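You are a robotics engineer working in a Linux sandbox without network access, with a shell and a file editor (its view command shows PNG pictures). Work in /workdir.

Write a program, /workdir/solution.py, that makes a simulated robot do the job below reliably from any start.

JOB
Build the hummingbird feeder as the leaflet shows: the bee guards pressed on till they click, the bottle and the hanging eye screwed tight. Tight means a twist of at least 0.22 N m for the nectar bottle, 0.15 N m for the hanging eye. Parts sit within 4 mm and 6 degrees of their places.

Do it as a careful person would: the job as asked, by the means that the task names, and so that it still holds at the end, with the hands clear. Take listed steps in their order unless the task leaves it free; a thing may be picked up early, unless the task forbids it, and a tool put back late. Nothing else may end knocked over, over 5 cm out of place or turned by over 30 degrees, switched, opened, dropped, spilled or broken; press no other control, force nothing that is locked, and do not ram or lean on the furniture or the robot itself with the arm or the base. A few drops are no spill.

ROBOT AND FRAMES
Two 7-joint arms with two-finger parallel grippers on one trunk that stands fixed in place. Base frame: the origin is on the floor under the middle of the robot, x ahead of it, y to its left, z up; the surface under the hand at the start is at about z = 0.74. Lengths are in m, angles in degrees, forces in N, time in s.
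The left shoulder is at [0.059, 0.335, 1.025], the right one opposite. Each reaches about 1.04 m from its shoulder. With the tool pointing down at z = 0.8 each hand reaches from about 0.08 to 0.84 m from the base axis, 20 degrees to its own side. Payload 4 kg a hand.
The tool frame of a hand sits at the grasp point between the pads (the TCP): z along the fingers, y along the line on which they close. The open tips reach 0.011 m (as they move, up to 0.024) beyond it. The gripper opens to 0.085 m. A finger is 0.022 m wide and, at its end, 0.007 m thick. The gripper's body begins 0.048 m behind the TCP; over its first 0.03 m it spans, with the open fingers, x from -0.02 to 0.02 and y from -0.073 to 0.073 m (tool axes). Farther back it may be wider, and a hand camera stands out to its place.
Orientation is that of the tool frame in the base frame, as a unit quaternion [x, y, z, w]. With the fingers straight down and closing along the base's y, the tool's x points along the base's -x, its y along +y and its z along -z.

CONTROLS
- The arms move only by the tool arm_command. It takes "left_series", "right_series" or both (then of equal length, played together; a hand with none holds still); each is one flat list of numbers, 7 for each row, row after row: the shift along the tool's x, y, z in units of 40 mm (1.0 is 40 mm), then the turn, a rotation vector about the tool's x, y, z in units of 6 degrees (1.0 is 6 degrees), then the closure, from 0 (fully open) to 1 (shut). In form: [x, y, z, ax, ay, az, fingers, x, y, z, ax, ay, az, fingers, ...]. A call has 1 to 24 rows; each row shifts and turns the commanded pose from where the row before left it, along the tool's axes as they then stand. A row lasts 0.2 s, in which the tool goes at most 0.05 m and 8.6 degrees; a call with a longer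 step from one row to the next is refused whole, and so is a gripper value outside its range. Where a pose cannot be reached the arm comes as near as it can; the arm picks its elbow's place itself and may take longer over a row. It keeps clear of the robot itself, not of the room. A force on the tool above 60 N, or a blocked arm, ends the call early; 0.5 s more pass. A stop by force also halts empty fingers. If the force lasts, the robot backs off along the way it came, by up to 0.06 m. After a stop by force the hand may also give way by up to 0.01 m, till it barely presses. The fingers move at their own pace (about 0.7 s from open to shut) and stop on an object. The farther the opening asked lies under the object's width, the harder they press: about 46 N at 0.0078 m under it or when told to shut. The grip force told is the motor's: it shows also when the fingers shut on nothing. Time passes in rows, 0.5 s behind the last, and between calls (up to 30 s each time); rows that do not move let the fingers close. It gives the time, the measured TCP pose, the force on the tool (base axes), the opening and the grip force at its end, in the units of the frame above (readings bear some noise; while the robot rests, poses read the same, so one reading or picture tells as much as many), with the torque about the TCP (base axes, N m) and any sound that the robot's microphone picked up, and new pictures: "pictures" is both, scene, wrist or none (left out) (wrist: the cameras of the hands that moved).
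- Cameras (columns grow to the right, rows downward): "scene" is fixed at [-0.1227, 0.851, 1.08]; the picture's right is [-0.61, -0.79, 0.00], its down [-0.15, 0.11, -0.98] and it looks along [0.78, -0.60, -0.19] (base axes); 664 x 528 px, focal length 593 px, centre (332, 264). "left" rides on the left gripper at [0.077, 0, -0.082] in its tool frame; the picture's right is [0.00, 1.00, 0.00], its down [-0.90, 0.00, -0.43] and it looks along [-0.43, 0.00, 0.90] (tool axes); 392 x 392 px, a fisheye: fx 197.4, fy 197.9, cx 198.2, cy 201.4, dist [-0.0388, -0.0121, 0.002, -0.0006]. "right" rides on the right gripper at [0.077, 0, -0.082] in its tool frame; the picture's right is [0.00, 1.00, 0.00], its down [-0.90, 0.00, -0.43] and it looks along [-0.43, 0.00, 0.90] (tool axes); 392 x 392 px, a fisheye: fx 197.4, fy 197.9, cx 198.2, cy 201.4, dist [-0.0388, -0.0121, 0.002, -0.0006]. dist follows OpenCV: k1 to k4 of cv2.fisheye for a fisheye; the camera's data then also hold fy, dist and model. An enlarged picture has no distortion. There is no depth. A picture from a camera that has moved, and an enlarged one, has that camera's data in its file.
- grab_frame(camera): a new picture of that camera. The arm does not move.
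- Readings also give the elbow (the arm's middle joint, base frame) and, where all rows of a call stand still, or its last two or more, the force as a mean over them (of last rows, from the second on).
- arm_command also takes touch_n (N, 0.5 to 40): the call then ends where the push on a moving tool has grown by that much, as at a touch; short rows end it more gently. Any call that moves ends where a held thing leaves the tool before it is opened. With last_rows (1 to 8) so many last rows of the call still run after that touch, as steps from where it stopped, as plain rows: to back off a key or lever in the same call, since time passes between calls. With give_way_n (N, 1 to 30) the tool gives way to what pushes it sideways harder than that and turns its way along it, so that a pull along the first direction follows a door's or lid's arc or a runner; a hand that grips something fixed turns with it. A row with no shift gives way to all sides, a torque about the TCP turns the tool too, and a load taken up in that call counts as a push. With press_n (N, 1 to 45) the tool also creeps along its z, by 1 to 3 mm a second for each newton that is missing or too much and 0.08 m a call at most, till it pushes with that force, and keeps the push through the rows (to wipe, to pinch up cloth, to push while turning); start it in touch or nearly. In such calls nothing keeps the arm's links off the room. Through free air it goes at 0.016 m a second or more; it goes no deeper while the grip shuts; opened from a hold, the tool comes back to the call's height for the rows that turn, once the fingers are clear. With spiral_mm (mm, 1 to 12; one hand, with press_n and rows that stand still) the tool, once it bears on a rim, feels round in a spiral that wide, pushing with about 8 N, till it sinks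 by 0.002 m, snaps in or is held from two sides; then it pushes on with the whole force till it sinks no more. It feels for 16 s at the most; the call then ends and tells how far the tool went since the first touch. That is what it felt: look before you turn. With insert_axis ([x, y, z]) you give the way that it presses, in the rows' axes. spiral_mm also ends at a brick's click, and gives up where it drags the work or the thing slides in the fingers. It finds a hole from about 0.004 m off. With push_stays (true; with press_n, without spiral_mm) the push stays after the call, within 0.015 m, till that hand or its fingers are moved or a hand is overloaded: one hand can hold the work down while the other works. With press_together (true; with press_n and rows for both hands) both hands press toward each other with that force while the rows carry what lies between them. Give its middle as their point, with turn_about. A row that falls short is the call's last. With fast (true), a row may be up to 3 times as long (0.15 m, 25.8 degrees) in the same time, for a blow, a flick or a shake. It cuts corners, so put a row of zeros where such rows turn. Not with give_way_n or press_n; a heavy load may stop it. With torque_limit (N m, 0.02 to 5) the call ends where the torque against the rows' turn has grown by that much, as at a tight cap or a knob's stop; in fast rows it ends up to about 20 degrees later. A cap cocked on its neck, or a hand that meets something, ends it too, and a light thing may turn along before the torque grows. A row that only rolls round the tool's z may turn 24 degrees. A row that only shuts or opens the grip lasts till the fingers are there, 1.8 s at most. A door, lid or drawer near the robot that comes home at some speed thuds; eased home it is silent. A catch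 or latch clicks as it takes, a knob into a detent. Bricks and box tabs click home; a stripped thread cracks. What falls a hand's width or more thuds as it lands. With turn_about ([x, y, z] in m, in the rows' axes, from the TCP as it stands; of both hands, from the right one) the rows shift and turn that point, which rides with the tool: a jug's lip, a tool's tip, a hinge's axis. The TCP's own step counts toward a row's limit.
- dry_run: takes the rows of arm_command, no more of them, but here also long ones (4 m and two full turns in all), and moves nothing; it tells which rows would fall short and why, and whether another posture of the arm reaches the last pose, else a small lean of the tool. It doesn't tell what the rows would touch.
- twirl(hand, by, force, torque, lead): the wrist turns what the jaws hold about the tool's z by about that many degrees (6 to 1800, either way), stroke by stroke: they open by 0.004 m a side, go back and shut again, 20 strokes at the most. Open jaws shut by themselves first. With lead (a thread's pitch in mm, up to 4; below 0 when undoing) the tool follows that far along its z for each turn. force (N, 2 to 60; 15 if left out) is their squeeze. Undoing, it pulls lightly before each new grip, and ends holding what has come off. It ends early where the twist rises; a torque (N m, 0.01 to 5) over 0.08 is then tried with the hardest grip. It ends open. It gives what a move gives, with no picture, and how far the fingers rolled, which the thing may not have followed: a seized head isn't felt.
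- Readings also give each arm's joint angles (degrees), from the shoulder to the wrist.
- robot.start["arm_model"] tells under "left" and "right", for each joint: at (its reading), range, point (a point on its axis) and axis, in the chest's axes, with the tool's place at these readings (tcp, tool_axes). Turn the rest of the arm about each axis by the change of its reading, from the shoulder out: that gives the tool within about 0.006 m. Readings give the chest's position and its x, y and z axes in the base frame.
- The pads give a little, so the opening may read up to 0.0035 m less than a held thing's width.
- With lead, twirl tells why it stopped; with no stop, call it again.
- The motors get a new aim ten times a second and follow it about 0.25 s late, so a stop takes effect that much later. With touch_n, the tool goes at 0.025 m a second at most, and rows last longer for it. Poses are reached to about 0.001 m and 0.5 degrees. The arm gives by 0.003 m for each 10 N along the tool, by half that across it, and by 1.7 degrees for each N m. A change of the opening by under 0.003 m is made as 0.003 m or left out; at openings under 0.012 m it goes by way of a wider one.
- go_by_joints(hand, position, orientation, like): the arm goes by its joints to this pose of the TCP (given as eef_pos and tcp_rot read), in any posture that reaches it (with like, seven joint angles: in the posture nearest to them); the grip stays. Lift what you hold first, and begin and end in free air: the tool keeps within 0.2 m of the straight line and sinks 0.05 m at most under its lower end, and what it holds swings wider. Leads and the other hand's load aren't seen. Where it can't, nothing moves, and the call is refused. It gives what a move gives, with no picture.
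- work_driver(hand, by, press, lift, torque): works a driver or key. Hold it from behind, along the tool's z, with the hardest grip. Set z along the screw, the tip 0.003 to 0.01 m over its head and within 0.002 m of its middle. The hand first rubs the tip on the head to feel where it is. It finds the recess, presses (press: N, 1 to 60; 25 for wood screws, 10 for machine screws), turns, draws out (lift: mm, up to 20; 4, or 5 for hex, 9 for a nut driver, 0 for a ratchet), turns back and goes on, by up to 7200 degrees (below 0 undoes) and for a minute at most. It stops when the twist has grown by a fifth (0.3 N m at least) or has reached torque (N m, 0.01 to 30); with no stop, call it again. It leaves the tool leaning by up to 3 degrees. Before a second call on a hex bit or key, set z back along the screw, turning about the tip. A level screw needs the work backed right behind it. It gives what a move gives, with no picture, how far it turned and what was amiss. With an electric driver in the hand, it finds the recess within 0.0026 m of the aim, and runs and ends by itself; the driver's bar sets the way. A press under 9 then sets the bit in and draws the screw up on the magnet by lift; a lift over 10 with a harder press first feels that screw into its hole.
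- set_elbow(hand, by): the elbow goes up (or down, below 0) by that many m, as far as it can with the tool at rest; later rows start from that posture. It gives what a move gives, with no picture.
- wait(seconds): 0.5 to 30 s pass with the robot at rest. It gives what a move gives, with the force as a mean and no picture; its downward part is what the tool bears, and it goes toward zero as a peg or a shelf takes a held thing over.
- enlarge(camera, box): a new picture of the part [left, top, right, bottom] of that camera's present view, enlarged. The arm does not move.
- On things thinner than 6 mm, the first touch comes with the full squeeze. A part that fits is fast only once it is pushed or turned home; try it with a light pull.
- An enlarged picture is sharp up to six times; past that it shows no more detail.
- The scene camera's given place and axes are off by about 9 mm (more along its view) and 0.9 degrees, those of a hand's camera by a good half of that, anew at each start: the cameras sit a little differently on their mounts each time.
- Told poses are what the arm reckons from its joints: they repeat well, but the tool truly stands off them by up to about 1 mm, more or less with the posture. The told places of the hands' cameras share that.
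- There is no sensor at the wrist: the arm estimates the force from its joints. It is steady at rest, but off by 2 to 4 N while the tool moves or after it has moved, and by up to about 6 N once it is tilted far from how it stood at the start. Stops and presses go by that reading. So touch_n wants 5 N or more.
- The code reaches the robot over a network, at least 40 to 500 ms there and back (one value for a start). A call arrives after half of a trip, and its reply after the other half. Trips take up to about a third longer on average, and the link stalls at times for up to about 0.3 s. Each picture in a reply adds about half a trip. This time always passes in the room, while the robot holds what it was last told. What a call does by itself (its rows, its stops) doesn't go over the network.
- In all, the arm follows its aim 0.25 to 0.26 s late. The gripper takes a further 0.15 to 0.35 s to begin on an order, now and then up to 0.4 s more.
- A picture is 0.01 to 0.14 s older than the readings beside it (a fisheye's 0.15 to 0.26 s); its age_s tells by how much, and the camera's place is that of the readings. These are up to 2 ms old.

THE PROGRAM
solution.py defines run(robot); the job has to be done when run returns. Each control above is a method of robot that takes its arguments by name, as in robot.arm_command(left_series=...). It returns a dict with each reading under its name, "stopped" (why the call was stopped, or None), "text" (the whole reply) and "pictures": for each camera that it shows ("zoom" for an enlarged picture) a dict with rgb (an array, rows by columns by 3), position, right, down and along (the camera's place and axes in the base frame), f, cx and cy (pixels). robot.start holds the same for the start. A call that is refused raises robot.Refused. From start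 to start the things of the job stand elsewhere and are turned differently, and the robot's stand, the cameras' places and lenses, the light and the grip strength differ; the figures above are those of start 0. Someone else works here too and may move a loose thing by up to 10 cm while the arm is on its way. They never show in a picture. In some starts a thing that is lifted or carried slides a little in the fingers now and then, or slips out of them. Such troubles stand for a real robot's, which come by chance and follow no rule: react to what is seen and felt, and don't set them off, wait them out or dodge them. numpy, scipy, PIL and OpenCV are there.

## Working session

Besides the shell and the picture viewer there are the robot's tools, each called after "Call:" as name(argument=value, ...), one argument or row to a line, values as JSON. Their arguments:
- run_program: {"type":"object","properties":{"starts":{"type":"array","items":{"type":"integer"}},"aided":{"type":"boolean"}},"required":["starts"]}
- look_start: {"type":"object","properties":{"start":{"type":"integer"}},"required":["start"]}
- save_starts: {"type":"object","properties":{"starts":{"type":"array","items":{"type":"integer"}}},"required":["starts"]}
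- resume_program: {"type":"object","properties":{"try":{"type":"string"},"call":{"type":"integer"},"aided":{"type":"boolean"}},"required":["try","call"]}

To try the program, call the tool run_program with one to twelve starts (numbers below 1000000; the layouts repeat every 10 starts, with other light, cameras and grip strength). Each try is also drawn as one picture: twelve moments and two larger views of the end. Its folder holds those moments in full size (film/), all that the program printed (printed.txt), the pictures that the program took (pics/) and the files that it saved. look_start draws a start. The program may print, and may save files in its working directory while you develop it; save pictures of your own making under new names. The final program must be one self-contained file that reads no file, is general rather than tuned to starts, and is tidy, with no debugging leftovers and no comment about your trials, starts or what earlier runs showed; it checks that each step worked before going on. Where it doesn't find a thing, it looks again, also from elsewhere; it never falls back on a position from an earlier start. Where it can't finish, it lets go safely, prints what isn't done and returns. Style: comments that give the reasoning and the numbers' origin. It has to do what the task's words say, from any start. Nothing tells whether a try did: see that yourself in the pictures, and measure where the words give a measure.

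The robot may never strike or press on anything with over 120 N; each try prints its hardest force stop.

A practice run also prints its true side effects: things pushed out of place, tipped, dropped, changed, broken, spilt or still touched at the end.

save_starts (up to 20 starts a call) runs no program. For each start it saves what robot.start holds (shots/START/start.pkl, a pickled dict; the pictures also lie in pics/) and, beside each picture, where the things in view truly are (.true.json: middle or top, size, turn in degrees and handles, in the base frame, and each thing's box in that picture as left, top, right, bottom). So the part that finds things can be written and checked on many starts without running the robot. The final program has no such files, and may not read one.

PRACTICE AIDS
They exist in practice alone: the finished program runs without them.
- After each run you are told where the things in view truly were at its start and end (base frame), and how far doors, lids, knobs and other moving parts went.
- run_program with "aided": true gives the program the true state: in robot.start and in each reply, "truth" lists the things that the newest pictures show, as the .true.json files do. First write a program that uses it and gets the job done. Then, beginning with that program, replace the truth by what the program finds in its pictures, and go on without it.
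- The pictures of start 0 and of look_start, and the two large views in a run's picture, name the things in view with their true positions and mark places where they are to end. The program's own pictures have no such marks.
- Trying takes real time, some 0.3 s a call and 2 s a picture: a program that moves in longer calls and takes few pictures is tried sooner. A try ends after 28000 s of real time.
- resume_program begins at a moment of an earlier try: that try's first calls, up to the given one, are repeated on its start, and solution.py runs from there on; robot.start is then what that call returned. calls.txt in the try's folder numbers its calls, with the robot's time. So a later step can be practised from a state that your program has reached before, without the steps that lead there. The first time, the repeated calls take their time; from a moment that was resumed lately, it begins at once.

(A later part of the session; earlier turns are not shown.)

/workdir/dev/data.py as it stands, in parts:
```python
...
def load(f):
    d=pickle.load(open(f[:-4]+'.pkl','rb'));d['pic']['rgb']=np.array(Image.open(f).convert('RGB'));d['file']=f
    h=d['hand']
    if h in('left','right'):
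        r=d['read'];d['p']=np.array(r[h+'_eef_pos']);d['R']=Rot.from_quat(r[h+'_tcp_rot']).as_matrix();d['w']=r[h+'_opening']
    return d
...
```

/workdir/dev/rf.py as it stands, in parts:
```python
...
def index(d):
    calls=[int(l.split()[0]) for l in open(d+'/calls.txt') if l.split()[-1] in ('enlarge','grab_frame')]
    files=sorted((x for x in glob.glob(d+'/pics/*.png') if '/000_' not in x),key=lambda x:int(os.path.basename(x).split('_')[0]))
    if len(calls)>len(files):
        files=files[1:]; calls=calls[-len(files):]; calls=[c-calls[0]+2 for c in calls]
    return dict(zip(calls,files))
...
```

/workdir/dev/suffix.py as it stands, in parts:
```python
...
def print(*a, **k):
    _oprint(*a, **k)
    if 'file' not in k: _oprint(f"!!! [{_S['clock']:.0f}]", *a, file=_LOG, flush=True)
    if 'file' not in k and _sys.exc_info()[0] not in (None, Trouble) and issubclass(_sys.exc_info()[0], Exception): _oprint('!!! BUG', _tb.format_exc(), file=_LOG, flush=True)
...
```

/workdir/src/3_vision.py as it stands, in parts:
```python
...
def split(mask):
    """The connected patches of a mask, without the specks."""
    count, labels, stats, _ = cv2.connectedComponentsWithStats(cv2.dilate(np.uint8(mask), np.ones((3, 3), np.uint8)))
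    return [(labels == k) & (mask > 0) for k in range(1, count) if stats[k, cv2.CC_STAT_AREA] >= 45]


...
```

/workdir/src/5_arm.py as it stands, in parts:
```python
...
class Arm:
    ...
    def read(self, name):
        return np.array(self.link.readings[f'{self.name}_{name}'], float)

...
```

Call:
run_program(
  starts=[180,181,182,183,184,185,186,187,188,189],
  aided=false,
)

```text
start 180: the program ran to its end; ended at 765 s after 565 calls; force stops 0; side effects: none; picture: runs/035_start180/film.png
truly, at the start (base frame, m): feeder base middle [0.72, 0.257, 0.767], turned 91.0 degrees; perch ring middle [0.74, 0.492, 0.747], turned -136.0 degrees; gasket middle [0.534, 0.274, 0.743], turned 100.0 degrees; feeder flower middle [0.585, 0.01, 0.747], turned 26.0 degrees; feeder flower middle [0.715, -0.046, 0.747], turned 58.0 degrees; feeder flower middle [0.66, -0.252, 0.747], turned 138.0 degrees; feeder flower middle [0.551, -0.096, 0.747], turned 89.0 degrees; feeder flower middle [0.691, -0.178, 0.747], turned -15.0 degrees; ant moat middle [0.706, 0.077, 0.75], turned -106.0 degrees; bee guard middle [0.521, -0.144, 0.747], turned -50.0 degrees; bee guard middle [0.511, 0.224, 0.747], turned 60.0 degrees; bee guard middle [0.817, -0.052, 0.747], turned 140.0 degrees; bee guard middle [0.763, -0.11, 0.747], turned 180.0 degrees; bee guard middle [0.497, 0.055, 0.747], turned -147.0 degrees; nectar bottle middle [0.58, 0.196, 0.769], turned -86.0 degrees; hanging eye middle [0.636, -0.055, 0.748], turned -54.0 degrees
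truly, at the end (base frame, m): feeder base middle [0.711, 0.258, 0.767], turned 23.0 degrees; perch ring middle [0.711, 0.258, 0.755], turned 96.0 degrees; feeder flower middle [0.729, 0.215, 0.777], turned 23.0 degrees; feeder flower middle [0.677, 0.228, 0.777], turned -49.0 degrees; feeder flower middle [0.757, 0.262, 0.777], turned 23.0 degrees; feeder flower middle [0.721, 0.303, 0.777], turned 23.0 degrees; feeder flower middle [0.672, 0.282, 0.777], turned -48.0 degrees; ant moat middle [0.711, 0.258, 0.901], turned -174.0 degrees; bee guard middle [0.729, 0.216, 0.792], turned -117.0 degrees; bee guard middle [0.672, 0.282, 0.792], turned -9.0 degrees; bee guard middle [0.676, 0.228, 0.792], turned 88.0 degrees; bee guard middle [0.722, 0.303, 0.792], turned 130.0 degrees; bee guard middle [0.757, 0.262, 0.792], turned 145.0 degrees; nectar bottle middle [0.711, 0.258, 0.848], turned -29.0 degrees; hanging eye middle [0.711, 0.258, 0.933], turned -85.0 degrees
The feeder is built.

start 181: the program ran to its end; ended at 954 s after 622 calls; force stops 0; side effects: none; picture: runs/035_start181/film.png
truly, at the start (base frame, m): feeder base middle [0.626, 0.237, 0.767], turned -2.0 degrees; perch ring middle [0.687, 0.497, 0.747], turned 41.0 degrees; gasket middle [0.59, 0.118, 0.743], turned -75.0 degrees; feeder flower middle [0.703, 0.107, 0.747], turned -171.0 degrees; feeder flower middle [0.547, -0.004, 0.747], turned -20.0 degrees; feeder flower middle [0.615, -0.274, 0.747], turned 170.0 degrees; feeder flower middle [0.709, -0.27, 0.747], turned -161.0 degrees; feeder flower middle [0.563, -0.123, 0.747], turned 166.0 degrees; ant moat middle [0.703, -0.202, 0.75], turned -178.0 degrees; bee guard middle [0.641, -0.226,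 0.747], turned -74.0 degrees; bee guard middle [0.723, -0.077, 0.747], turned 175.0 degrees; bee guard middle [0.813, 0.177, 0.747], turned -59.0 degrees; bee guard middle [0.716, -0.139, 0.747], turned 88.0 degrees; bee guard middle [0.761, -0.083, 0.747], turned -113.0 degrees; nectar bottle middle [0.843, 0.014, 0.769], turned -118.0 degrees; hanging eye middle [0.611, 0.003, 0.748], turned 84.0 degrees
truly, at the end (base frame, m): feeder base middle [0.638, 0.232, 0.767], turned -95.0 degrees; perch ring middle [0.638, 0.231, 0.755], turned -96.0 degrees; gasket middle [0.638, 0.232, 0.773], turned -179.0 degrees; feeder flower middle [0.62, 0.19, 0.777], turned 121.0 degrees; feeder flower middle [0.677, 0.256, 0.777], turned -167.0 degrees; feeder flower middle [0.592, 0.236, 0.777], turned -167.0 degrees; feeder flower middle [0.673, 0.202, 0.777], turned 47.0 degrees; feeder flower middle [0.628, 0.276, 0.777], turned 122.0 degrees; ant moat middle [0.638, 0.231, 0.901], turned 128.0 degrees; bee guard middle [0.592, 0.236, 0.792], turned -132.0 degrees; bee guard middle [0.673, 0.202, 0.792], turned 85.0 degrees; bee guard middle [0.62, 0.19, 0.792], turned -173.0 degrees; bee guard middle [0.628, 0.277, 0.792], turned 4.0 degrees; bee guard middle [0.678, 0.255, 0.792], turned 126.0 degrees; nectar bottle middle [0.638, 0.232, 0.848], turned -29.0 degrees; hanging eye middle [0.638, 0.232, 0.933], turned -104.0 degrees
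hanging eye: stopped in row 4 (right hand): the held thing left the tool; the commanded pose is now the measured one
The feeder is built.

start 182: the program ran to its end; ended at 1032 s after 628 calls; force stops 0; side effects: none; picture: runs/035_start182/film.png
truly, at the start (base frame, m): feeder base middle [0.749, 0.257, 0.767], turned 78.0 degrees; perch ring middle [0.663, 0.594, 0.747], turned -72.0 degrees; gasket middle [0.531, 0.283, 0.743], turned 111.0 degrees; feeder flower middle [0.618, -0.018, 0.747], turned -31.0 degrees; feeder flower middle [0.668, 0.135, 0.747], turned -19.0 degrees; feeder flower middle [0.54, -0.031, 0.747], turned -40.0 degrees; feeder flower middle [0.892, 0.005, 0.747], turned -42.0 degrees; feeder flower middle [0.672, -0.077, 0.747], turned 163.0 degrees; ant moat middle [0.73, -0.224, 0.75], turned -21.0 degrees; bee guard middle [0.503, 0.147, 0.747], turned 48.0 degrees; bee guard middle [0.541, 0.144, 0.747], turned -100.0 degrees; bee guard middle [0.726, -0.067, 0.747], turned -117.0 degrees; bee guard middle [0.792, 0.054, 0.747], turned 92.0 degrees; bee guard middle [0.583, -0.212, 0.747], turned -7.0 degrees; nectar bottle middle [0.607, 0.267, 0.769], turned -86.0 degrees; hanging eye middle [0.637, -0.259, 0.748], turned 25.0 degrees
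truly, at the end (base frame, m): feeder base middle [0.715, 0.261, 0.767], turned 15.0 degrees; perch ring middle [0.716, 0.261, 0.755], turned -127.0 degrees; gasket middle [0.714, 0.261, 0.773], turned 115.0 degrees; feeder flower middle [0.731, 0.304, 0.777], turned -56.0 degrees; feeder flower middle [0.677, 0.235, 0.777], turned 160.0 degrees; feeder flower middle [0.678, 0.289, 0.777], turned -56.0 degrees; feeder flower middle [0.761, 0.259, 0.777], turned -129.0 degrees; feeder flower middle [0.728, 0.216, 0.777], turned 160.0 degrees; ant moat middle [0.715, 0.261, 0.901], turned -51.0 degrees; bee guard middle [0.677, 0.235, 0.792], turned -21.0 degrees; bee guard middle [0.727, 0.216, 0.792], turned -175.0 degrees; bee guard middle [0.761, 0.259, 0.792], turned -176.0 degrees; bee guard middle [0.731, 0.304, 0.792], turned 17.0 degrees; bee guard middle [0.679, 0.289, 0.792], turned -77.0 degrees; nectar bottle middle [0.715, 0.261, 0.848], turned 51.0 degrees; hanging eye middle [0.715, 0.261, 0.933], turned -19.0 degrees
bee guard: the fingers missed the bee guard
The feeder is built.

start 183: the program ran to its end; ended at 843 s after 643 calls; force stops 0; side effects: none; picture: runs/035_start183/film.png
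truly, at the start (base frame, m): feeder base middle [0.748, 0.215, 0.767], turned 87.0 degrees; perch ring middle [0.607, 0.479, 0.747], turned 81.0 degrees; gasket middle [0.595, 0.206, 0.743], turned 160.0 degrees; feeder flower middle [0.562, 0.268, 0.747], turned -116.0 degrees; feeder flower middle [0.74, -0.105, 0.747], turned 84.0 degrees; feeder flower middle [0.635, 0.1, 0.747], turned 102.0 degrees; feeder flower middle [0.518, -0.288, 0.747], turned -133.0 degrees; feeder flower middle [0.795, -0.203, 0.747], turned -172.0 degrees; ant moat middle [0.562, 0.09, 0.75], turned -48.0 degrees; bee guard middle [0.476, 0.326, 0.747], turned -58.0 degrees; bee guard middle [0.529, -0.105, 0.747], turned 63.0 degrees; bee guard middle [0.729, -0.156, 0.747], turned 90.0 degrees; bee guard middle [0.604, -0.185, 0.747], turned 173.0 degrees; bee guard middle [0.6, -0.253, 0.747], turned 95.0 degrees; nectar bottle middle [0.769, 0.032, 0.769], turned 71.0 degrees; hanging eye middle [0.672, -0.126, 0.748], turned 82.0 degrees
truly, at the end (base frame, m): feeder base middle [0.713, 0.219, 0.767], turned 13.0 degrees; perch ring middle [0.712, 0.22, 0.755], turned -130.0 degrees; gasket middle [0.713, 0.219, 0.773], turned 140.0 degrees; feeder flower middle [0.724, 0.175, 0.777], turned 158.0 degrees; feeder flower middle [0.759, 0.215, 0.777], turned -58.0 degrees; feeder flower middle [0.731, 0.261, 0.777], turned 86.0 degrees; feeder flower middle [0.678, 0.249, 0.777], turned -131.0 degrees; feeder flower middle [0.674, 0.194, 0.777], turned 13.0 degrees; ant moat middle [0.713, 0.22, 0.901], turned -93.0 degrees; bee guard middle [0.674, 0.195, 0.792], turned -117.0 degrees; bee guard middle [0.759, 0.215, 0.792], turned -13.0 degrees; bee guard middle [0.678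, 0.249, 0.792], turned 27.0 degrees; bee guard middle [0.724, 0.174, 0.792], turned 111.0 degrees; bee guard middle [0.731, 0.261, 0.792], turned 50.0 degrees; nectar bottle middle [0.713, 0.219, 0.848], turned -158.0 degrees; hanging eye middle [0.713, 0.219, 0.933], turned 77.0 degrees
The feeder is built.

start 184: the program ran to its end; ended at 886 s after 669 calls; force stops 0; side effects: none; picture: runs/035_start184/film.png
truly, at the start (base frame, m): feeder base middle [0.756, 0.242, 0.767], turned 43.0 degrees; perch ring middle [0.704, 0.548, 0.747], turned -25.0 degrees; gasket middle [0.503, 0.443, 0.743], turned 20.0 degrees; feeder flower middle [0.518, -0.117, 0.747], turned -110.0 degrees; feeder flower middle [0.535, 0.248, 0.747], turned -134.0 degrees; feeder flower middle [0.746, 0.083, 0.747], turned -112.0 degrees; feeder flower middle [0.609, 0.059, 0.747], turned 142.0 degrees; feeder flower middle [0.689, 0.009, 0.747], turned 64.0 degrees; ant moat middle [0.652, -0.075, 0.75], turned -63.0 degrees; bee guard middle [0.596, 0.227, 0.747], turned 136.0 degrees; bee guard middle [0.688, 0.078, 0.747], turned 162.0 degrees; bee guard middle [0.719, -0.069, 0.747], turned 5.0 degrees; bee guard middle [0.787, -0.055, 0.747], turned 29.0 degrees; nectar bottle middle [0.484, 0.154, 0.769], turned 6.0 degrees; hanging eye middle [0.545, 0.025, 0.748], turned 69.0 degrees
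truly, at the end (base frame, m): feeder base middle [0.712, 0.293, 0.767], turned -26.0 degrees; perch ring middle [0.711, 0.294, 0.755], turned -24.0 degrees; gasket middle [0.711, 0.293, 0.773], turned 27.0 degrees; feeder flower middle [0.666, 0.299, 0.777], turned -98.0 degrees; feeder flower middle [0.752, 0.315, 0.777], turned 119.0 degrees; feeder flower middle [0.703, 0.338, 0.777], turned -170.0 degrees; feeder flower middle [0.692, 0.251, 0.777], turned 47.0 degrees; feeder flower middle [0.745, 0.261, 0.777], turned 47.0 degrees; ant moat middle [0.713, 0.293, 0.901], turned -108.0 degrees; bee guard middle [0.745, 0.261, 0.792], turned 29.0 degrees; bee guard middle [0.752, 0.314, 0.792], turned 119.0 degrees; bee guard middle [0.704, 0.338, 0.792], turned -40.0 degrees; bee guard middle [0.692, 0.251, 0.792], turned -131.0 degrees; bee guard middle [0.666, 0.299, 0.792], turned 7.0 degrees; nectar bottle middle [0.712, 0.293, 0.848], turned 169.0 degrees; hanging eye middle [0.712, 0.293, 0.933], turned -21.0 degrees
perch ring: the feeder has been moved up to other parts
The feeder is built.

start 185: the program ran to its end; ended at 1551 s after 1514 calls; force stops 0; side effects: none; picture: runs/035_start185/film.png
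truly, at the start (base frame, m): feeder base middle [0.686, 0.282, 0.767], turned -66.0 degrees; perch ring middle [0.702, 0.534, 0.747], turned -28.0 degrees; gasket middle [0.533, 0.35, 0.743], turned -172.0 degrees; feeder flower middle [0.537, 0.187, 0.747], turned -174.0 degrees; feeder flower middle [0.505, 0.28, 0.747], turned 6.0 degrees; feeder flower middle [0.569, -0.253, 0.747], turned -72.0 degrees; feeder flower middle [0.684, -0.283, 0.747], turned -26.0 degrees; feeder flower middle [0.574, 0.073, 0.747], turned -89.0 degrees; ant moat middle [0.543, -0.153, 0.75], turned 108.0 degrees; bee guard middle [0.798, 0.122, 0.747], turned 131.0 degrees; bee guard middle [0.601, -0.093, 0.747], turned 39.0 degrees; bee guard middle [0.674, -0.015, 0.747], turned 41.0 degrees; bee guard middle [0.725, -0.126, 0.747], turned 147.0 degrees; bee guard middle [0.508, -0.299, 0.747], turned -51.0 degrees; nectar bottle middle [0.693, 0.093, 0.769], turned -33.0 degrees; hanging eye middle [0.831, -0.112, 0.748], turned 10.0 degrees
truly, at the end (base frame, m): feeder base middle [0.713, 0.254, 0.767], turned -151.0 degrees; perch ring middle [0.713, 0.253, 0.755], turned -78.0 degrees; feeder flower middle [0.754, 0.235, 0.777], turned 138.0 degrees; feeder flower middle [0.708, 0.208, 0.777], turned -78.0 degrees; feeder flower middle [0.668, 0.245, 0.777], turned -150.0 degrees; feeder flower middle [0.744, 0.288, 0.777], turned -80.0 degrees; feeder flower middle [0.69, 0.294, 0.777], turned -149.0 degrees; ant moat middle [0.713, 0.253, 0.901], turned 116.0 degrees; bee guard middle [0.668, 0.245, 0.792], turned 101.0 degrees; bee guard middle [0.755, 0.235, 0.792], turned -57.0 degrees; bee guard middle [0.708, 0.208, 0.792], turned -55.0 degrees; bee guard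 middle [0.744, 0.288, 0.792], turned 96.0 degrees; bee guard middle [0.69, 0.294, 0.792], turned -73.0 degrees; nectar bottle middle [0.713, 0.254, 0.848], turned -91.0 degrees; hanging eye middle [0.713, 0.254, 0.933], turned -38.0 degrees
nectar bottle: stopped in row 18 (left hand): the held thing left the tool; the commanded pose is now the measured one
nectar bottle: no nectar bottle is to be seen
nectar bottle: no nectar bottle is to be seen
nectar bottle: the nectar bottle is not where it was seen
nectar bottle: the nectar bottle is not where it was seen
nectar bottle: the nectar bottle is not where it was seen
nectar bottle: the nectar bottle is not where it was seen
nectar bottle: the nectar bottle is not where it was seen
nectar bottle: the nectar bottle is not where it was seen
nectar bottle: no nectar bottle is to be seen
nectar bottle: no nectar bottle is to be seen
nectar bottle: the fingers met something on their way to the feeder base
nectar bottle: the nectar bottle is not where it was seen
nectar bottle: the nectar bottle is not where it was seen
The feeder is built.

start 186: the program ran to its end; ended at 1027 s after 613 calls; force stops 0; side effects: none; picture: runs/035_start186/film.png
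truly, at the start (base frame, m): feeder base middle [0.672, 0.134, 0.767], turned 6.0 degrees; perch ring middle [0.702, 0.499, 0.747], turned 91.0 degrees; gasket middle [0.546, 0.281, 0.743], turned 102.0 degrees; feeder flower middle [0.532, -0.21, 0.747], turned 173.0 degrees; feeder flower middle [0.627, -0.385, 0.747], turned -6.0 degrees; feeder flower middle [0.769, -0.172, 0.747], turned -109.0 degrees; feeder flower middle [0.553, -0.312, 0.747], turned 106.0 degrees; feeder flower middle [0.933, -0.194, 0.747], turned -164.0 degrees; ant moat middle [0.537, 0.053, 0.75], turned -64.0 degrees; bee guard middle [0.705, -0.228, 0.747], turned -26.0 degrees; bee guard middle [0.561, -0.136, 0.747], turned -78.0 degrees; bee guard middle [0.693, 0.021, 0.747], turned -164.0 degrees; bee guard middle [0.657, -0.014, 0.747], turned -151.0 degrees; bee guard middle [0.658, -0.233, 0.747], turned 136.0 degrees; nectar bottle middle [0.528, -0.04, 0.769], turned -174.0 degrees; hanging eye middle [0.751, -0.073, 0.748], turned 42.0 degrees
truly, at the end (base frame, m): feeder base middle [0.686, 0.135, 0.767], turned -56.0 degrees; perch ring middle [0.686, 0.136, 0.755], turned -55.0 degrees; gasket middle [0.686, 0.135, 0.773], turned -77.0 degrees; feeder flower middle [0.701, 0.178, 0.777], turned 161.0 degrees; feeder flower middle [0.732, 0.133, 0.777], turned 17.0 degrees; feeder flower middle [0.649, 0.163, 0.777], turned -128.0 degrees; feeder flower middle [0.699, 0.091, 0.777], turned 88.0 degrees; feeder flower middle [0.648, 0.108, 0.777], turned 89.0 degrees; ant moat middle [0.685, 0.134, 0.901], turned -128.0 degrees; bee guard middle [0.648, 0.109, 0.792], turned -76.0 degrees; bee guard middle [0.701, 0.178, 0.792], turned -149.0 degrees; bee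 guard middle [0.699, 0.091, 0.792], turned 109.0 degrees; bee guard middle [0.732, 0.134, 0.792], turned 136.0 degrees; bee guard middle [0.649, 0.163, 0.792], turned 78.0 degrees; nectar bottle middle [0.686, 0.135, 0.848], turned 30.0 degrees; hanging eye middle [0.686, 0.135, 0.933], turned 141.0 degrees
flower: the flower is not where it was seen
The feeder is built.

start 187: the program ran to its end; ended at 885 s after 675 calls; force stops 0; side effects: none; picture: runs/035_start187/film.png
truly, at the start (base frame, m): feeder base middle [0.749, 0.142, 0.767], turned 24.0 degrees; perch ring middle [0.686, 0.417, 0.747], turned -15.0 degrees; gasket middle [0.57, 0.148, 0.743], turned -119.0 degrees; feeder flower middle [0.602, 0.064, 0.747], turned 132.0 degrees; feeder flower middle [0.53, 0.071, 0.747], turned 110.0 degrees; feeder flower middle [0.823, 0.0, 0.747], turned -113.0 degrees; feeder flower middle [0.65, -0.276, 0.747], turned -7.0 degrees; feeder flower middle [0.591, -0.18, 0.747], turned -65.0 degrees; ant moat middle [0.659, -0.1, 0.75], turned 74.0 degrees; bee guard middle [0.595, 0.245, 0.747], turned -83.0 degrees; bee guard middle [0.581, -0.033, 0.747], turned 135.0 degrees; bee guard middle [0.546, -0.077, 0.747], turned -171.0 degrees; bee guard middle [0.72, -0.078, 0.747], turned 132.0 degrees; bee guard middle [0.656, -0.201, 0.747], turned -143.0 degrees; nectar bottle middle [0.764, -0.29, 0.769], turned 107.0 degrees; hanging eye middle [0.718, -0.001, 0.748], turned 26.0 degrees
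truly, at the end (base frame, m): feeder base middle [0.687, 0.15, 0.767], turned -48.0 degrees; perch ring middle [0.687, 0.151, 0.755], turned -120.0 degrees; gasket middle [0.687, 0.15, 0.773], turned 149.0 degrees; feeder flower middle [0.653, 0.12, 0.777], turned 24.0 degrees; feeder flower middle [0.706, 0.109, 0.777], turned 96.0 degrees; feeder flower middle [0.647, 0.173, 0.777], turned -120.0 degrees; feeder flower middle [0.733, 0.155, 0.777], turned -121.0 degrees; feeder flower middle [0.697, 0.195, 0.777], turned -120.0 degrees; ant moat middle [0.687, 0.15, 0.901], turned 6.0 degrees; bee guard middle [0.705, 0.108, 0.792], turned -148.0 degrees; bee guard middle [0.733, 0.155, 0.792], turned 69.0 degrees; bee guard middle [0.697, 0.195, 0.792], turned 152.0 degrees; bee guard middle [0.647, 0.174, 0.792], turned 53.0 degrees; bee guard middle [0.652, 0.12, 0.792], turned 166.0 degrees; nectar bottle middle [0.687, 0.15, 0.848], turned 172.0 degrees; hanging eye middle [0.687, 0.15, 0.933], turned 45.0 degrees
gasket: the fingers missed the gasket
hanging eye: stopped in row 2 (left hand): the held thing left the tool; the commanded pose is now the measured one
The feeder is built.

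start 188: the program ran to its end; ended at 815 s after 618 calls; force stops 0; side effects: none; picture: runs/035_start188/film.png
truly, at the start (base frame, m): feeder base middle [0.714, 0.18, 0.767], turned -113.0 degrees; perch ring middle [0.716, 0.415, 0.747], turned -4.0 degrees; gasket middle [0.554, 0.389, 0.743], turned 96.0 degrees; feeder flower middle [0.762, -0.166, 0.747], turned 100.0 degrees; feeder flower middle [0.568, 0.052, 0.747], turned 164.0 degrees; feeder flower middle [0.541, 0.12, 0.747], turned 1.0 degrees; feeder flower middle [0.875, -0.25, 0.747], turned -42.0 degrees; feeder flower middle [0.653, -0.414, 0.747], turned -107.0 degrees; ant moat middle [0.583, -0.166, 0.75], turned 41.0 degrees; bee guard middle [0.717, -0.246, 0.747], turned -147.0 degrees; bee guard middle [0.637, -0.262, 0.747], turned 65.0 degrees; bee guard middle [0.814, -0.325, 0.747], turned 173.0 degrees; bee guard middle [0.505, -0.211, 0.747], turned 68.0 degrees; bee guard middle [0.559, -0.297, 0.747], turned 92.0 degrees; nectar bottle middle [0.751, -0.004, 0.769], turned -42.0 degrees; hanging eye middle [0.689, -0.167, 0.748], turned -79.0 degrees
truly, at the end (base frame, m): feeder base middle [0.693, 0.183, 0.767], turned -177.0 degrees; perch ring middle [0.694, 0.184, 0.755], turned -102.0 degrees; feeder flower middle [0.668, 0.145, 0.777], turned -32.0 degrees; feeder flower middle [0.689, 0.229, 0.777], turned 111.0 degrees; feeder flower middle [0.721, 0.148, 0.777], turned -32.0 degrees; feeder flower middle [0.735, 0.2, 0.777], turned -105.0 degrees; feeder flower middle [0.648, 0.195, 0.777], turned -30.0 degrees; ant moat middle [0.693, 0.184, 0.901], turned 35.0 degrees; bee guard middle [0.648, 0.195, 0.792], turned 171.0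 degrees; bee guard middle [0.69, 0.229, 0.792], turned 29.0 degrees; bee guard middle [0.668, 0.145, 0.792], turned 123.0 degrees; bee guard middle [0.722, 0.148, 0.792], turned 48.0 degrees; bee guard middle [0.735, 0.2, 0.792], turned 87.0 degrees; nectar bottle middle [0.693, 0.183, 0.848], turned -11.0 degrees; hanging eye middle [0.692, 0.183, 0.933], turned -21.0 degrees
nectar bottle: the left hand fell short
The feeder is built.

start 189: the program ran to its end; ended at 787 s after 585 calls; force stops 0; side effects: none; picture: runs/035_start189/film.png
truly, at the start (base frame, m): feeder base middle [0.69, 0.2, 0.767], turned -90.0 degrees; perch ring middle [0.743, 0.448, 0.747], turned 51.0 degrees; gasket middle [0.53, 0.447, 0.743], turned -104.0 degrees; feeder flower middle [0.522, 0.115, 0.747], turned -104.0 degrees; feeder flower middle [0.57, -0.306, 0.747], turned 89.0 degrees; feeder flower middle [0.848, -0.001, 0.747], turned -114.0 degrees; feeder flower middle [0.693, -0.205, 0.747], turned -10.0 degrees; feeder flower middle [0.566, -0.074, 0.747], turned 84.0 degrees; ant moat middle [0.528, 0.202, 0.75], turned 23.0 degrees; bee guard middle [0.663, -0.094, 0.747], turned 50.0 degrees; bee guard middle [0.826, 0.151, 0.747], turned -96.0 degrees; bee guard middle [0.589, 0.047, 0.747], turned 92.0 degrees; bee guard middle [0.566, 0.087, 0.747], turned -174.0 degrees; bee guard middle [0.576, 0.002, 0.747], turned -103.0 degrees; nectar bottle middle [0.726, 0.041, 0.769], turned 20.0 degrees; hanging eye middle [0.506, -0.038, 0.748], turned 137.0 degrees
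truly, at the end (base frame, m): feeder base middle [0.704, 0.19, 0.767], turned -160.0 degrees; perch ring middle [0.704, 0.19, 0.755], turned -15.0 degrees; gasket middle [0.704, 0.191, 0.773], turned 74.0 degrees; feeder flower middle [0.743, 0.165, 0.777], turned -87.0 degrees; feeder flower middle [0.658, 0.188, 0.777], turned 129.0 degrees; feeder flower middle [0.74, 0.219, 0.777], turned 128.0 degrees; feeder flower middle [0.692, 0.146, 0.777], turned -88.0 degrees; feeder flower middle [0.688, 0.233, 0.777], turned 57.0 degrees; ant moat middle [0.705, 0.19, 0.901], turned -24.0 degrees; bee guard middle [0.692, 0.146, 0.792], turned -56.0 degrees; bee guard middle [0.658, 0.189, 0.792], turned 172.0 degrees; bee guard middle [0.742, 0.164, 0.792], turned -13.0 degrees; bee guard middle [0.689, 0.233, 0.792], turned 109.0 degrees; bee guard middle [0.741, 0.218, 0.792], turned -164.0 degrees; nectar bottle middle [0.704, 0.19, 0.848], turned -157.0 degrees; hanging eye middle [0.704, 0.19, 0.933], turned 79.0 degrees
The feeder is built.
```

View /workdir/runs/035_start185/film.png

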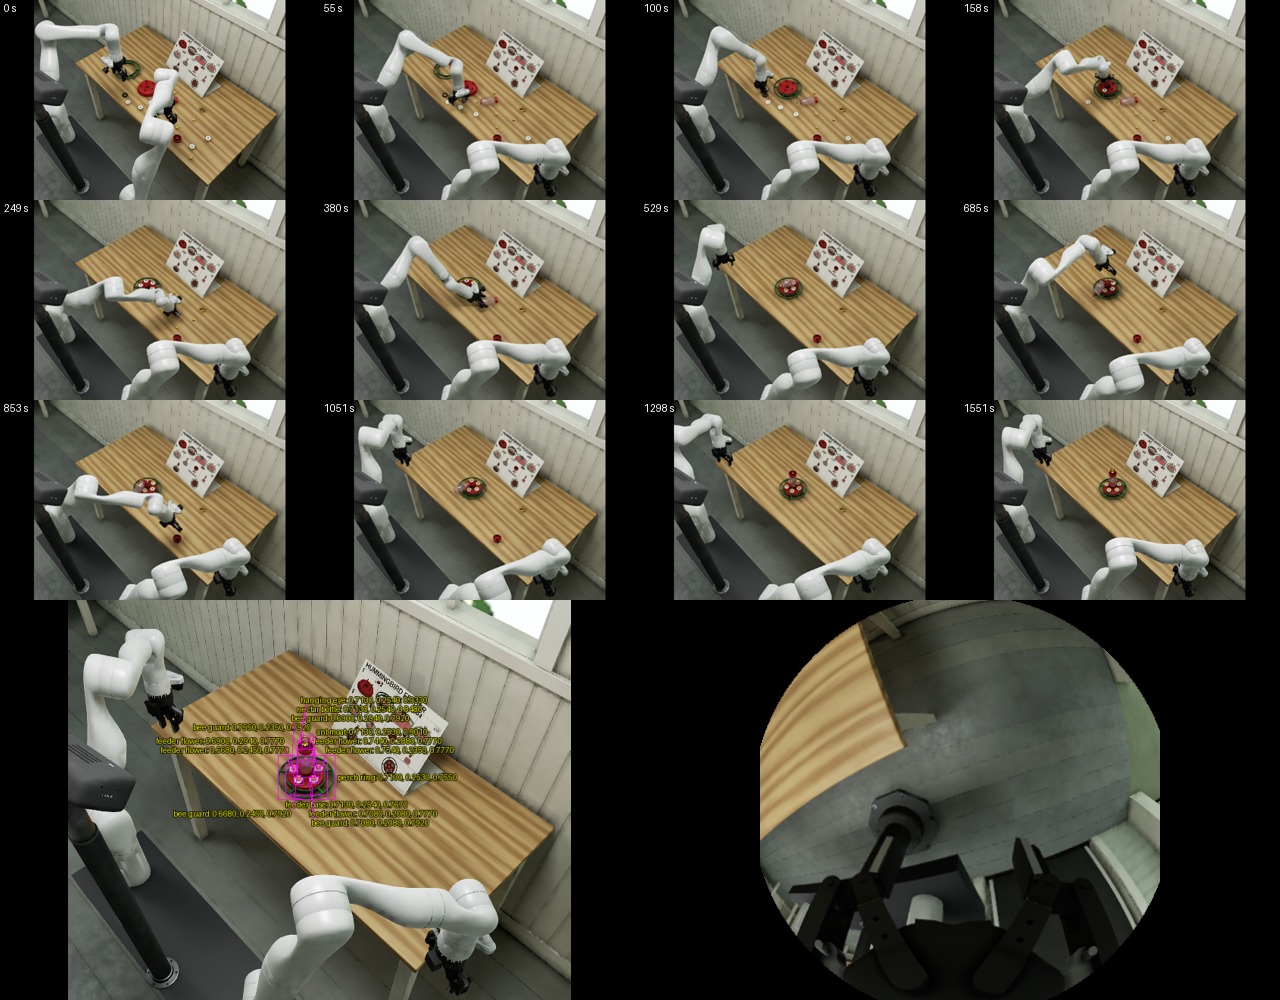

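```bash
cd /workdir; ls runs/035_start185; ls runs/035_start185/pics | wc -l; cat dev/lg.sh dev/tr.sh; head -c 1500 dev/rf.py; grep -n "left the tool" runs/035_start185/calls.txt | cut -c1-300; sed -n 400,404p runs/035_start185/calls.txt | cut -c1-300
```

```text
calls.txt
film
film.png
pics
printed.txt
solution.py
1330
#!/bin/bash
# lg.sh run start from to : log lines between call numbers
awk -v a=$3 -v b=$4 '{ if (match($0,/^#[0-9]+/)) n=substr($0,2,RLENGTH-1)+0; else if (match($0,/fit@[0-9]+/)) n=substr($0,RSTART+4,RLENGTH-4)+0; if (n>=a && n<=b) print }' /workdir/runs/$1_start$2/log.txt | sed -E 's/ q=[-0-9,]+//; s/fit_[a-z]+>//; s/step>//; s/put_on>//; s/screw_on>//; s/fetch>//; s/>travel>go>glide/>GO/; s/ T=[-0-9.]+,[-0-9.]+,/ Tz=/; s/ oT=[-0-9.]+,[-0-9.]+,/ oTz=/' | cut -c1-${5:-200}
#!/bin/bash
awk '/^#[0-9]+/{n=$1} /STRAY|PLUCK|!!!/{print n,$0}' /workdir/runs/$1_start$2/log.txt | cut -c1-${3:-150}
"""Replay tools for the fits of real runs."""
import sys,glob,json,pickle,os,time
from PIL import Image
exec(''.join(open(f).read() for f in sorted(glob.glob('/workdir/src/[1234]_*.py'))))
def records(run,start):
    out=[]
    with open(f'/workdir/runs/{run}_start{start}/fits.pkl','rb') as f:
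        while True:
            try: r=pickle.load(f)
            except Exception: break
            r['dir']=f'/workdir/runs/{run}_start{start}';r['start']=start;out.append(r)
    return out
@lru_cache
def index(d):
    calls=[int(l.split()[0]) for l in open(d+'/calls.txt') if l.split()[-1] in ('enlarge','grab_frame')]
    files=sorted((x for x in glob.glob(d+'/pics/*.png') if '/000_' not in x),key=lambda x:int(os.path.basename(x).split('_')[0]))
    if len(calls)>len(files):
        files=files[1:]; calls=calls[-len(files):]; calls=[c-calls[0]+2 for c in calls]
    return dict(zip(calls,files))
def picture(d,n):
    f=index(d)[n]
    j=json.load(open(f[:-4]+'.json'));j['rgb']=np.array(Image.open(f).convert('RGB'))
    for k in ('position','right','down','along'): j[k]=np.array(j[k])
    return j
def view_of(r,hidden=True):
    v=View(picture(r['dir'],r['n']),Pose(*r['tool']),r['opening'],np.zeros(6),r.get('gains',1))
    v.eye,v.axes=r['eye'],r['axes']
    if hidden and r['hidden'] is not None:
        v.hidden=np.unpackbits(r['hidden'])[:v.size[0]*v.size[1]].reshape(v.size[::-1]).astype(np.uint8)
    return v
def draw(v,items,k=1.5,text=''):
    im=cv2.resize(v.picture['rgb'],None,f400 439.1 s arm_command
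401 439.2 s enlarge
402 439.4 s enlarge
403 439.6 s enlarge
404 439.8 s enlarge
```

```bash
cd /workdir/runs/035_start185; ls film; python3 - <<'EOF'
from PIL import Image
import glob
fs=sorted(glob.glob('film/*'))
print([Image.open(f).size for f in fs][:3])
ims=[Image.open(f).convert('RGB') for f in fs[5:11]]
W,H=ims[0].size
out=Image.new('RGB',(1500,800))
for i,im in enumerate(ims):
    c=im.crop((int(W*.3),int(H*.27),int(W*.3)+int(W*.32),int(H*.27)+int(W*.32*.8))).resize((500,400),Image.LANCZOS)
    out.paste(c,((i%3)*500,(i//3)*400))
out.save('/tmp/a.png')
EOF
```

```text
00_0s.png
01_55s.png
02_100s.png
03_158s.png
04_249s.png
05_380s.png
06_529s.png
07_685s.png
08_853s.png
09_1051s.png
10_1298s.png
11_1551s.png
[(640, 400), (640, 400), (640, 400)]
```

View /tmp/a.png

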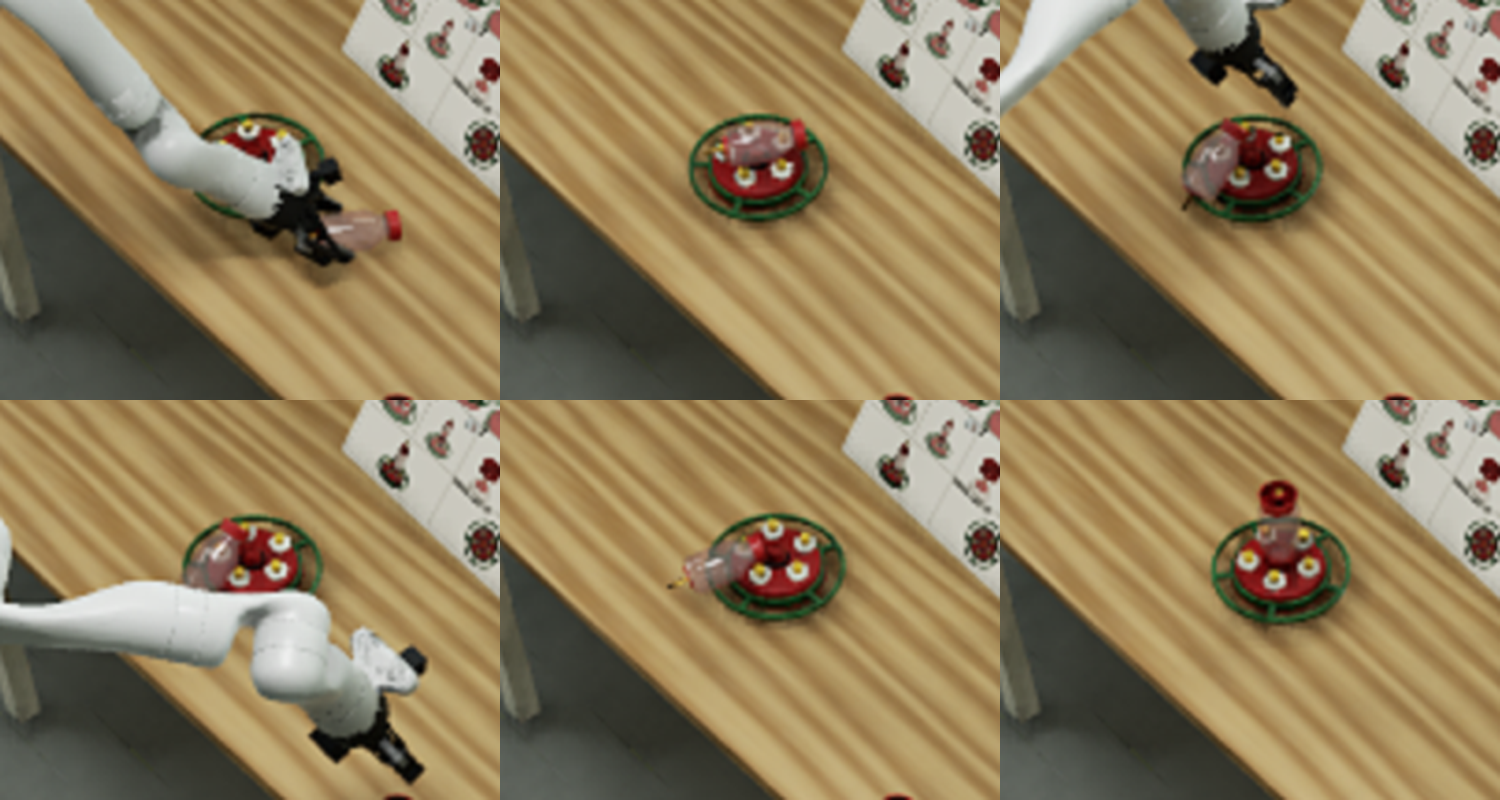

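```bash
cd /workdir; sed -n '/def pluck/,/^    def /p' src/6_plan.py; sed -n '/def next_move/,/^    def /p' src/6_plan.py;  grep -n "BOTTLE\b\|^CAP" src/2_shapes.py; sed -n '/^BOTTLE/,/^MOAT/p' src/2_shapes.py; cat > /tmp/l.py <<'EOF'
import sys
sys.argv=['x']
src=open('/workdir/dev/rf.py').read().split("def view_of")[0]
exec(src)
d='/workdir/runs/035_start185'
ix=index(d)
T={int(l.split()[0]):float(l.split()[1]) for l in open(d+'/calls.txt')}
sel=[]
for n,f in ix.items():
    if not 385<T[n]<1130: continue
    j=json.load(open(f[:-4]+'.json'))
    if 'zoom' not in f: continue
    p=np.array(j['position']);a=np.array(j['along'])
    hit=p+a*(0.77-p[2])/a[2]
    if np.hypot(hit[0]-0.69,hit[1]-0.265)<0.07: sel.append((n,T[n],round(j['f']),hit.round(2)[:2].tolist(),round(p[2],2)))
print(len(sel)); print(sel)
EOF
python3 /tmp/l.py
```

```text
    def pluck(self, part):
        """Takes a part to a free place just as it lies, from any side that lets the fingers down to its middle."""
        wide = round(2 * part.kind.shape.radius / MM) + 14
        if wide * MM > Arm.FULL_OPENING:
            return None
        grip, crowding = Grip(0, 0, wide - 6, wide, None, give=wide - 8), self.crowding(part)
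        relief = np.maximum(self.room.relief(0.0025, self.room.others(part)) - 2 * MM, TABLE)
        points = np.vstack([hand_points(wide), hand_points(wide // 2)])
        for arm in (self.fitter, self.helper):
            options = []
            for side, tilt in product(range(0, 360, 15), (0, 15) + FAR_TILTS):
                tool = pads_at(part.middle, side, tilt, 0.008, wide / 2 * MM)
                rise = max(0, 0.5 * MM - self.room.headroom(relief, tool(points)))
                cost = rise / 0.002 + tilt / 40 + arm.strain(tool, tool + UP * (HOVER + 0.01)) + self.whim()
                if rise < 0.007 and cost < np.inf:
                    options.append(Grasp(arm, part, grip, tool + UP * rise, cost))
            for grasp in sorted(options, key=lambda grasp: grasp.cost)[:3]:
                if self.onto_table(grasp, crowding) < np.inf:
                    return grasp
        return None

    def refuge(self, tool, point):
    def next_move(self, parts):
        """Takes one of the parts to the feeder, or else to where that can be done."""
        upright = [part for part in parts if part.upright]
        ranked = sorted(parts, key=lambda part: apart(part.middle, self.fitter.shoulder) + 0.3 * self.whim())
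        return self.choose([self.fitter], upright, self.onto_feeder) or self.relocation(ranked)

    def relocation(self, parts, arms=None):
94:CAP = Shape({'red': [lathe([(18, 115)], sides=32)]})   # all that shows clearly of a standing bottle
97:BOTTLE = Shape({'red': [COLLAR], 'clear': [COLLAR, WALL * [28 / 29, 28 / 29, 1]], 'shade': [COLLAR, WALL],
BOTTLE = Shape({'red': [COLLAR], 'clear': [COLLAR, WALL * [28 / 29, 28 / 29, 1]], 'shade': [COLLAR, WALL],
                'yellow': [lathe([(3, 115), (3, 145)], sides=12)]})
MOAT = Shape({'red': [lathe([(25, 0), (26.8, 20)], sides=40)]}, [(0, 0, 20, 23.65), (0, 0, 20, 7.95), (0, 0, 20, 3.6)])
59
[(337, 393.6, 408, [0.67, 0.27], np.float64(1.04)), (338, 393.9, 335, [0.67, 0.27], np.float64(1.04)), (343, 397.1, 470, [0.69, 0.28], np.float64(1.07)), (344, 397.3, 338, [0.69, 0.28], np.float64(1.07)), (346, 398.0, 338, [0.69, 0.28], np.float64(1.07)), (349, 401.8, 246, [0.69, 0.27], np.float64(0.93)), (353, 406.5, 409, [0.67, 0.27], np.float64(1.04)), (354, 406.8, 336, [0.67, 0.27], np.float64(1.04)), (356, 407.5, 336, [0.67, 0.27], np.float64(1.04)), (359, 410.2, 246, [0.69, 0.26], np.float64(0.94)), (506, 519.8, 468, [0.69, 0.28], np.float64(1.06)), (507, 520.1, 336, [0.69, 0.28], np.float64(1.06)), (509, 520.7, 336, [0.69, 0.28], np.float64(1.06)), (512, 524.5, 248, [0.69, 0.27], np.float64(0.94)), (591, 586.2, 468, [0.69, 0.28], np.float64(1.07)), (592, 586.5, 335, [0.69, 0.28], np.float64(1.07)), (594, 587.2, 335, [0.69, 0.28], np.float64(1.07)), (597, 589.8, 251, [0.69, 0.26], np.float64(0.93)), (621, 608.7, 458, [0.65, 0.27], np.float64(1.07)), (622, 609.0, 339, [0.65, 0.27], np.float64(1.07)), (625, 609.8, 593, [0.65, 0.27], np.float64(1.07)), (629, 614.3, 349, [0.63, 0.24], np.float64(1.02)), (630, 614.6, 337, [0.63,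 0.24], np.float64(1.02)), (674, 647.7, 474, [0.68, 0.28], np.float64(1.07)), (675, 647.9, 338, [0.68, 0.28], np.float64(1.07)), (677, 648.4, 338, [0.68, 0.28], np.float64(1.07)), (748, 699.6, 385, [0.66, 0.26], np.float64(1.02)), (749, 699.9, 340, [0.66, 0.26], np.float64(1.02)), (811, 749.6, 396, [0.64, 0.3], np.float64(1.04)), (812, 750.1, 340, [0.64, 0.3], np.float64(1.04)), (850, 779.5, 394, [0.66, 0.31], np.float64(1.02)), (851, 779.8, 336, [0.66, 0.31], np.float64(1.02)), (856, 784.2, 468, [0.68, 0.28], np.float64(1.07)), (857, 784.5, 336, [0.68, 0.28], np.float64(1.07)), (859, 785.1, 336, [0.68, 0.28], np.float64(1.07)), (866, 791.8, 397, [0.66, 0.31], np.float64(1.02)), (867, 792.1, 337, [0.66, 0.31], np.float64(1.02)), (869, 792.9, 337, [0.66, 0.31], np.float64(1.02)), (986, 885.6, 451, [0.66, 0.23], np.float64(1.15)), (987, 885.8, 401, [0.66, 0.23], np.float64(1.15)), (988, 886.0, 450, [0.66, 0.23], np.float64(1.15)), (989, 886.2, 399, [0.66, 0.23], np.float64(1.15)), (1019, 910.6, 472, [0.68, 0.28], np.float64(1.07)), (1020, 910.9, 338, [0.68, 0.28], np.float64(1.07)), (1022, 911.4, 338, [0.68, 0.28], np.float64(1.07)), (1104, 976.5, 469, [0.68, 0.28], np.float64(1.06)), (1105, 976.7, 337, [0.68, 0.28], np.float64(1.06)), (1107, 977.2, 337, [0.68, 0.28], np.float64(1.06)), (1121, 994.1, 420, [0.69, 0.29], np.float64(1.02)), (1124, 997.1, 164, [0.68, 0.28], np.float64(1.07)), (1125, 997.4, 401, [0.68, 0.28], np.float64(1.07)), (1126, 997.6, 380, [0.68, 0.28], np.float64(1.07)), (1139, 1014.0, 221, [0.73, 0.25], np.float64(0.95)), (1174, 1041.6, 451, [0.66, 0.21], np.float64(1.15)), (1175, 1041.8, 401, [0.66, 0.21], np.float64(1.15)), (1176, 1042.0, 450, [0.66, 0.21], np.float64(1.15)), (1177, 1042.1, 399, [0.66, 0.21], np.float64(1.15)), (1200, 1066.3, 278, [0.66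, 0.31], np.float64(0.95)), (1241, 1112.8, 252, [0.65, 0.27], np.float64(0.95))]
```

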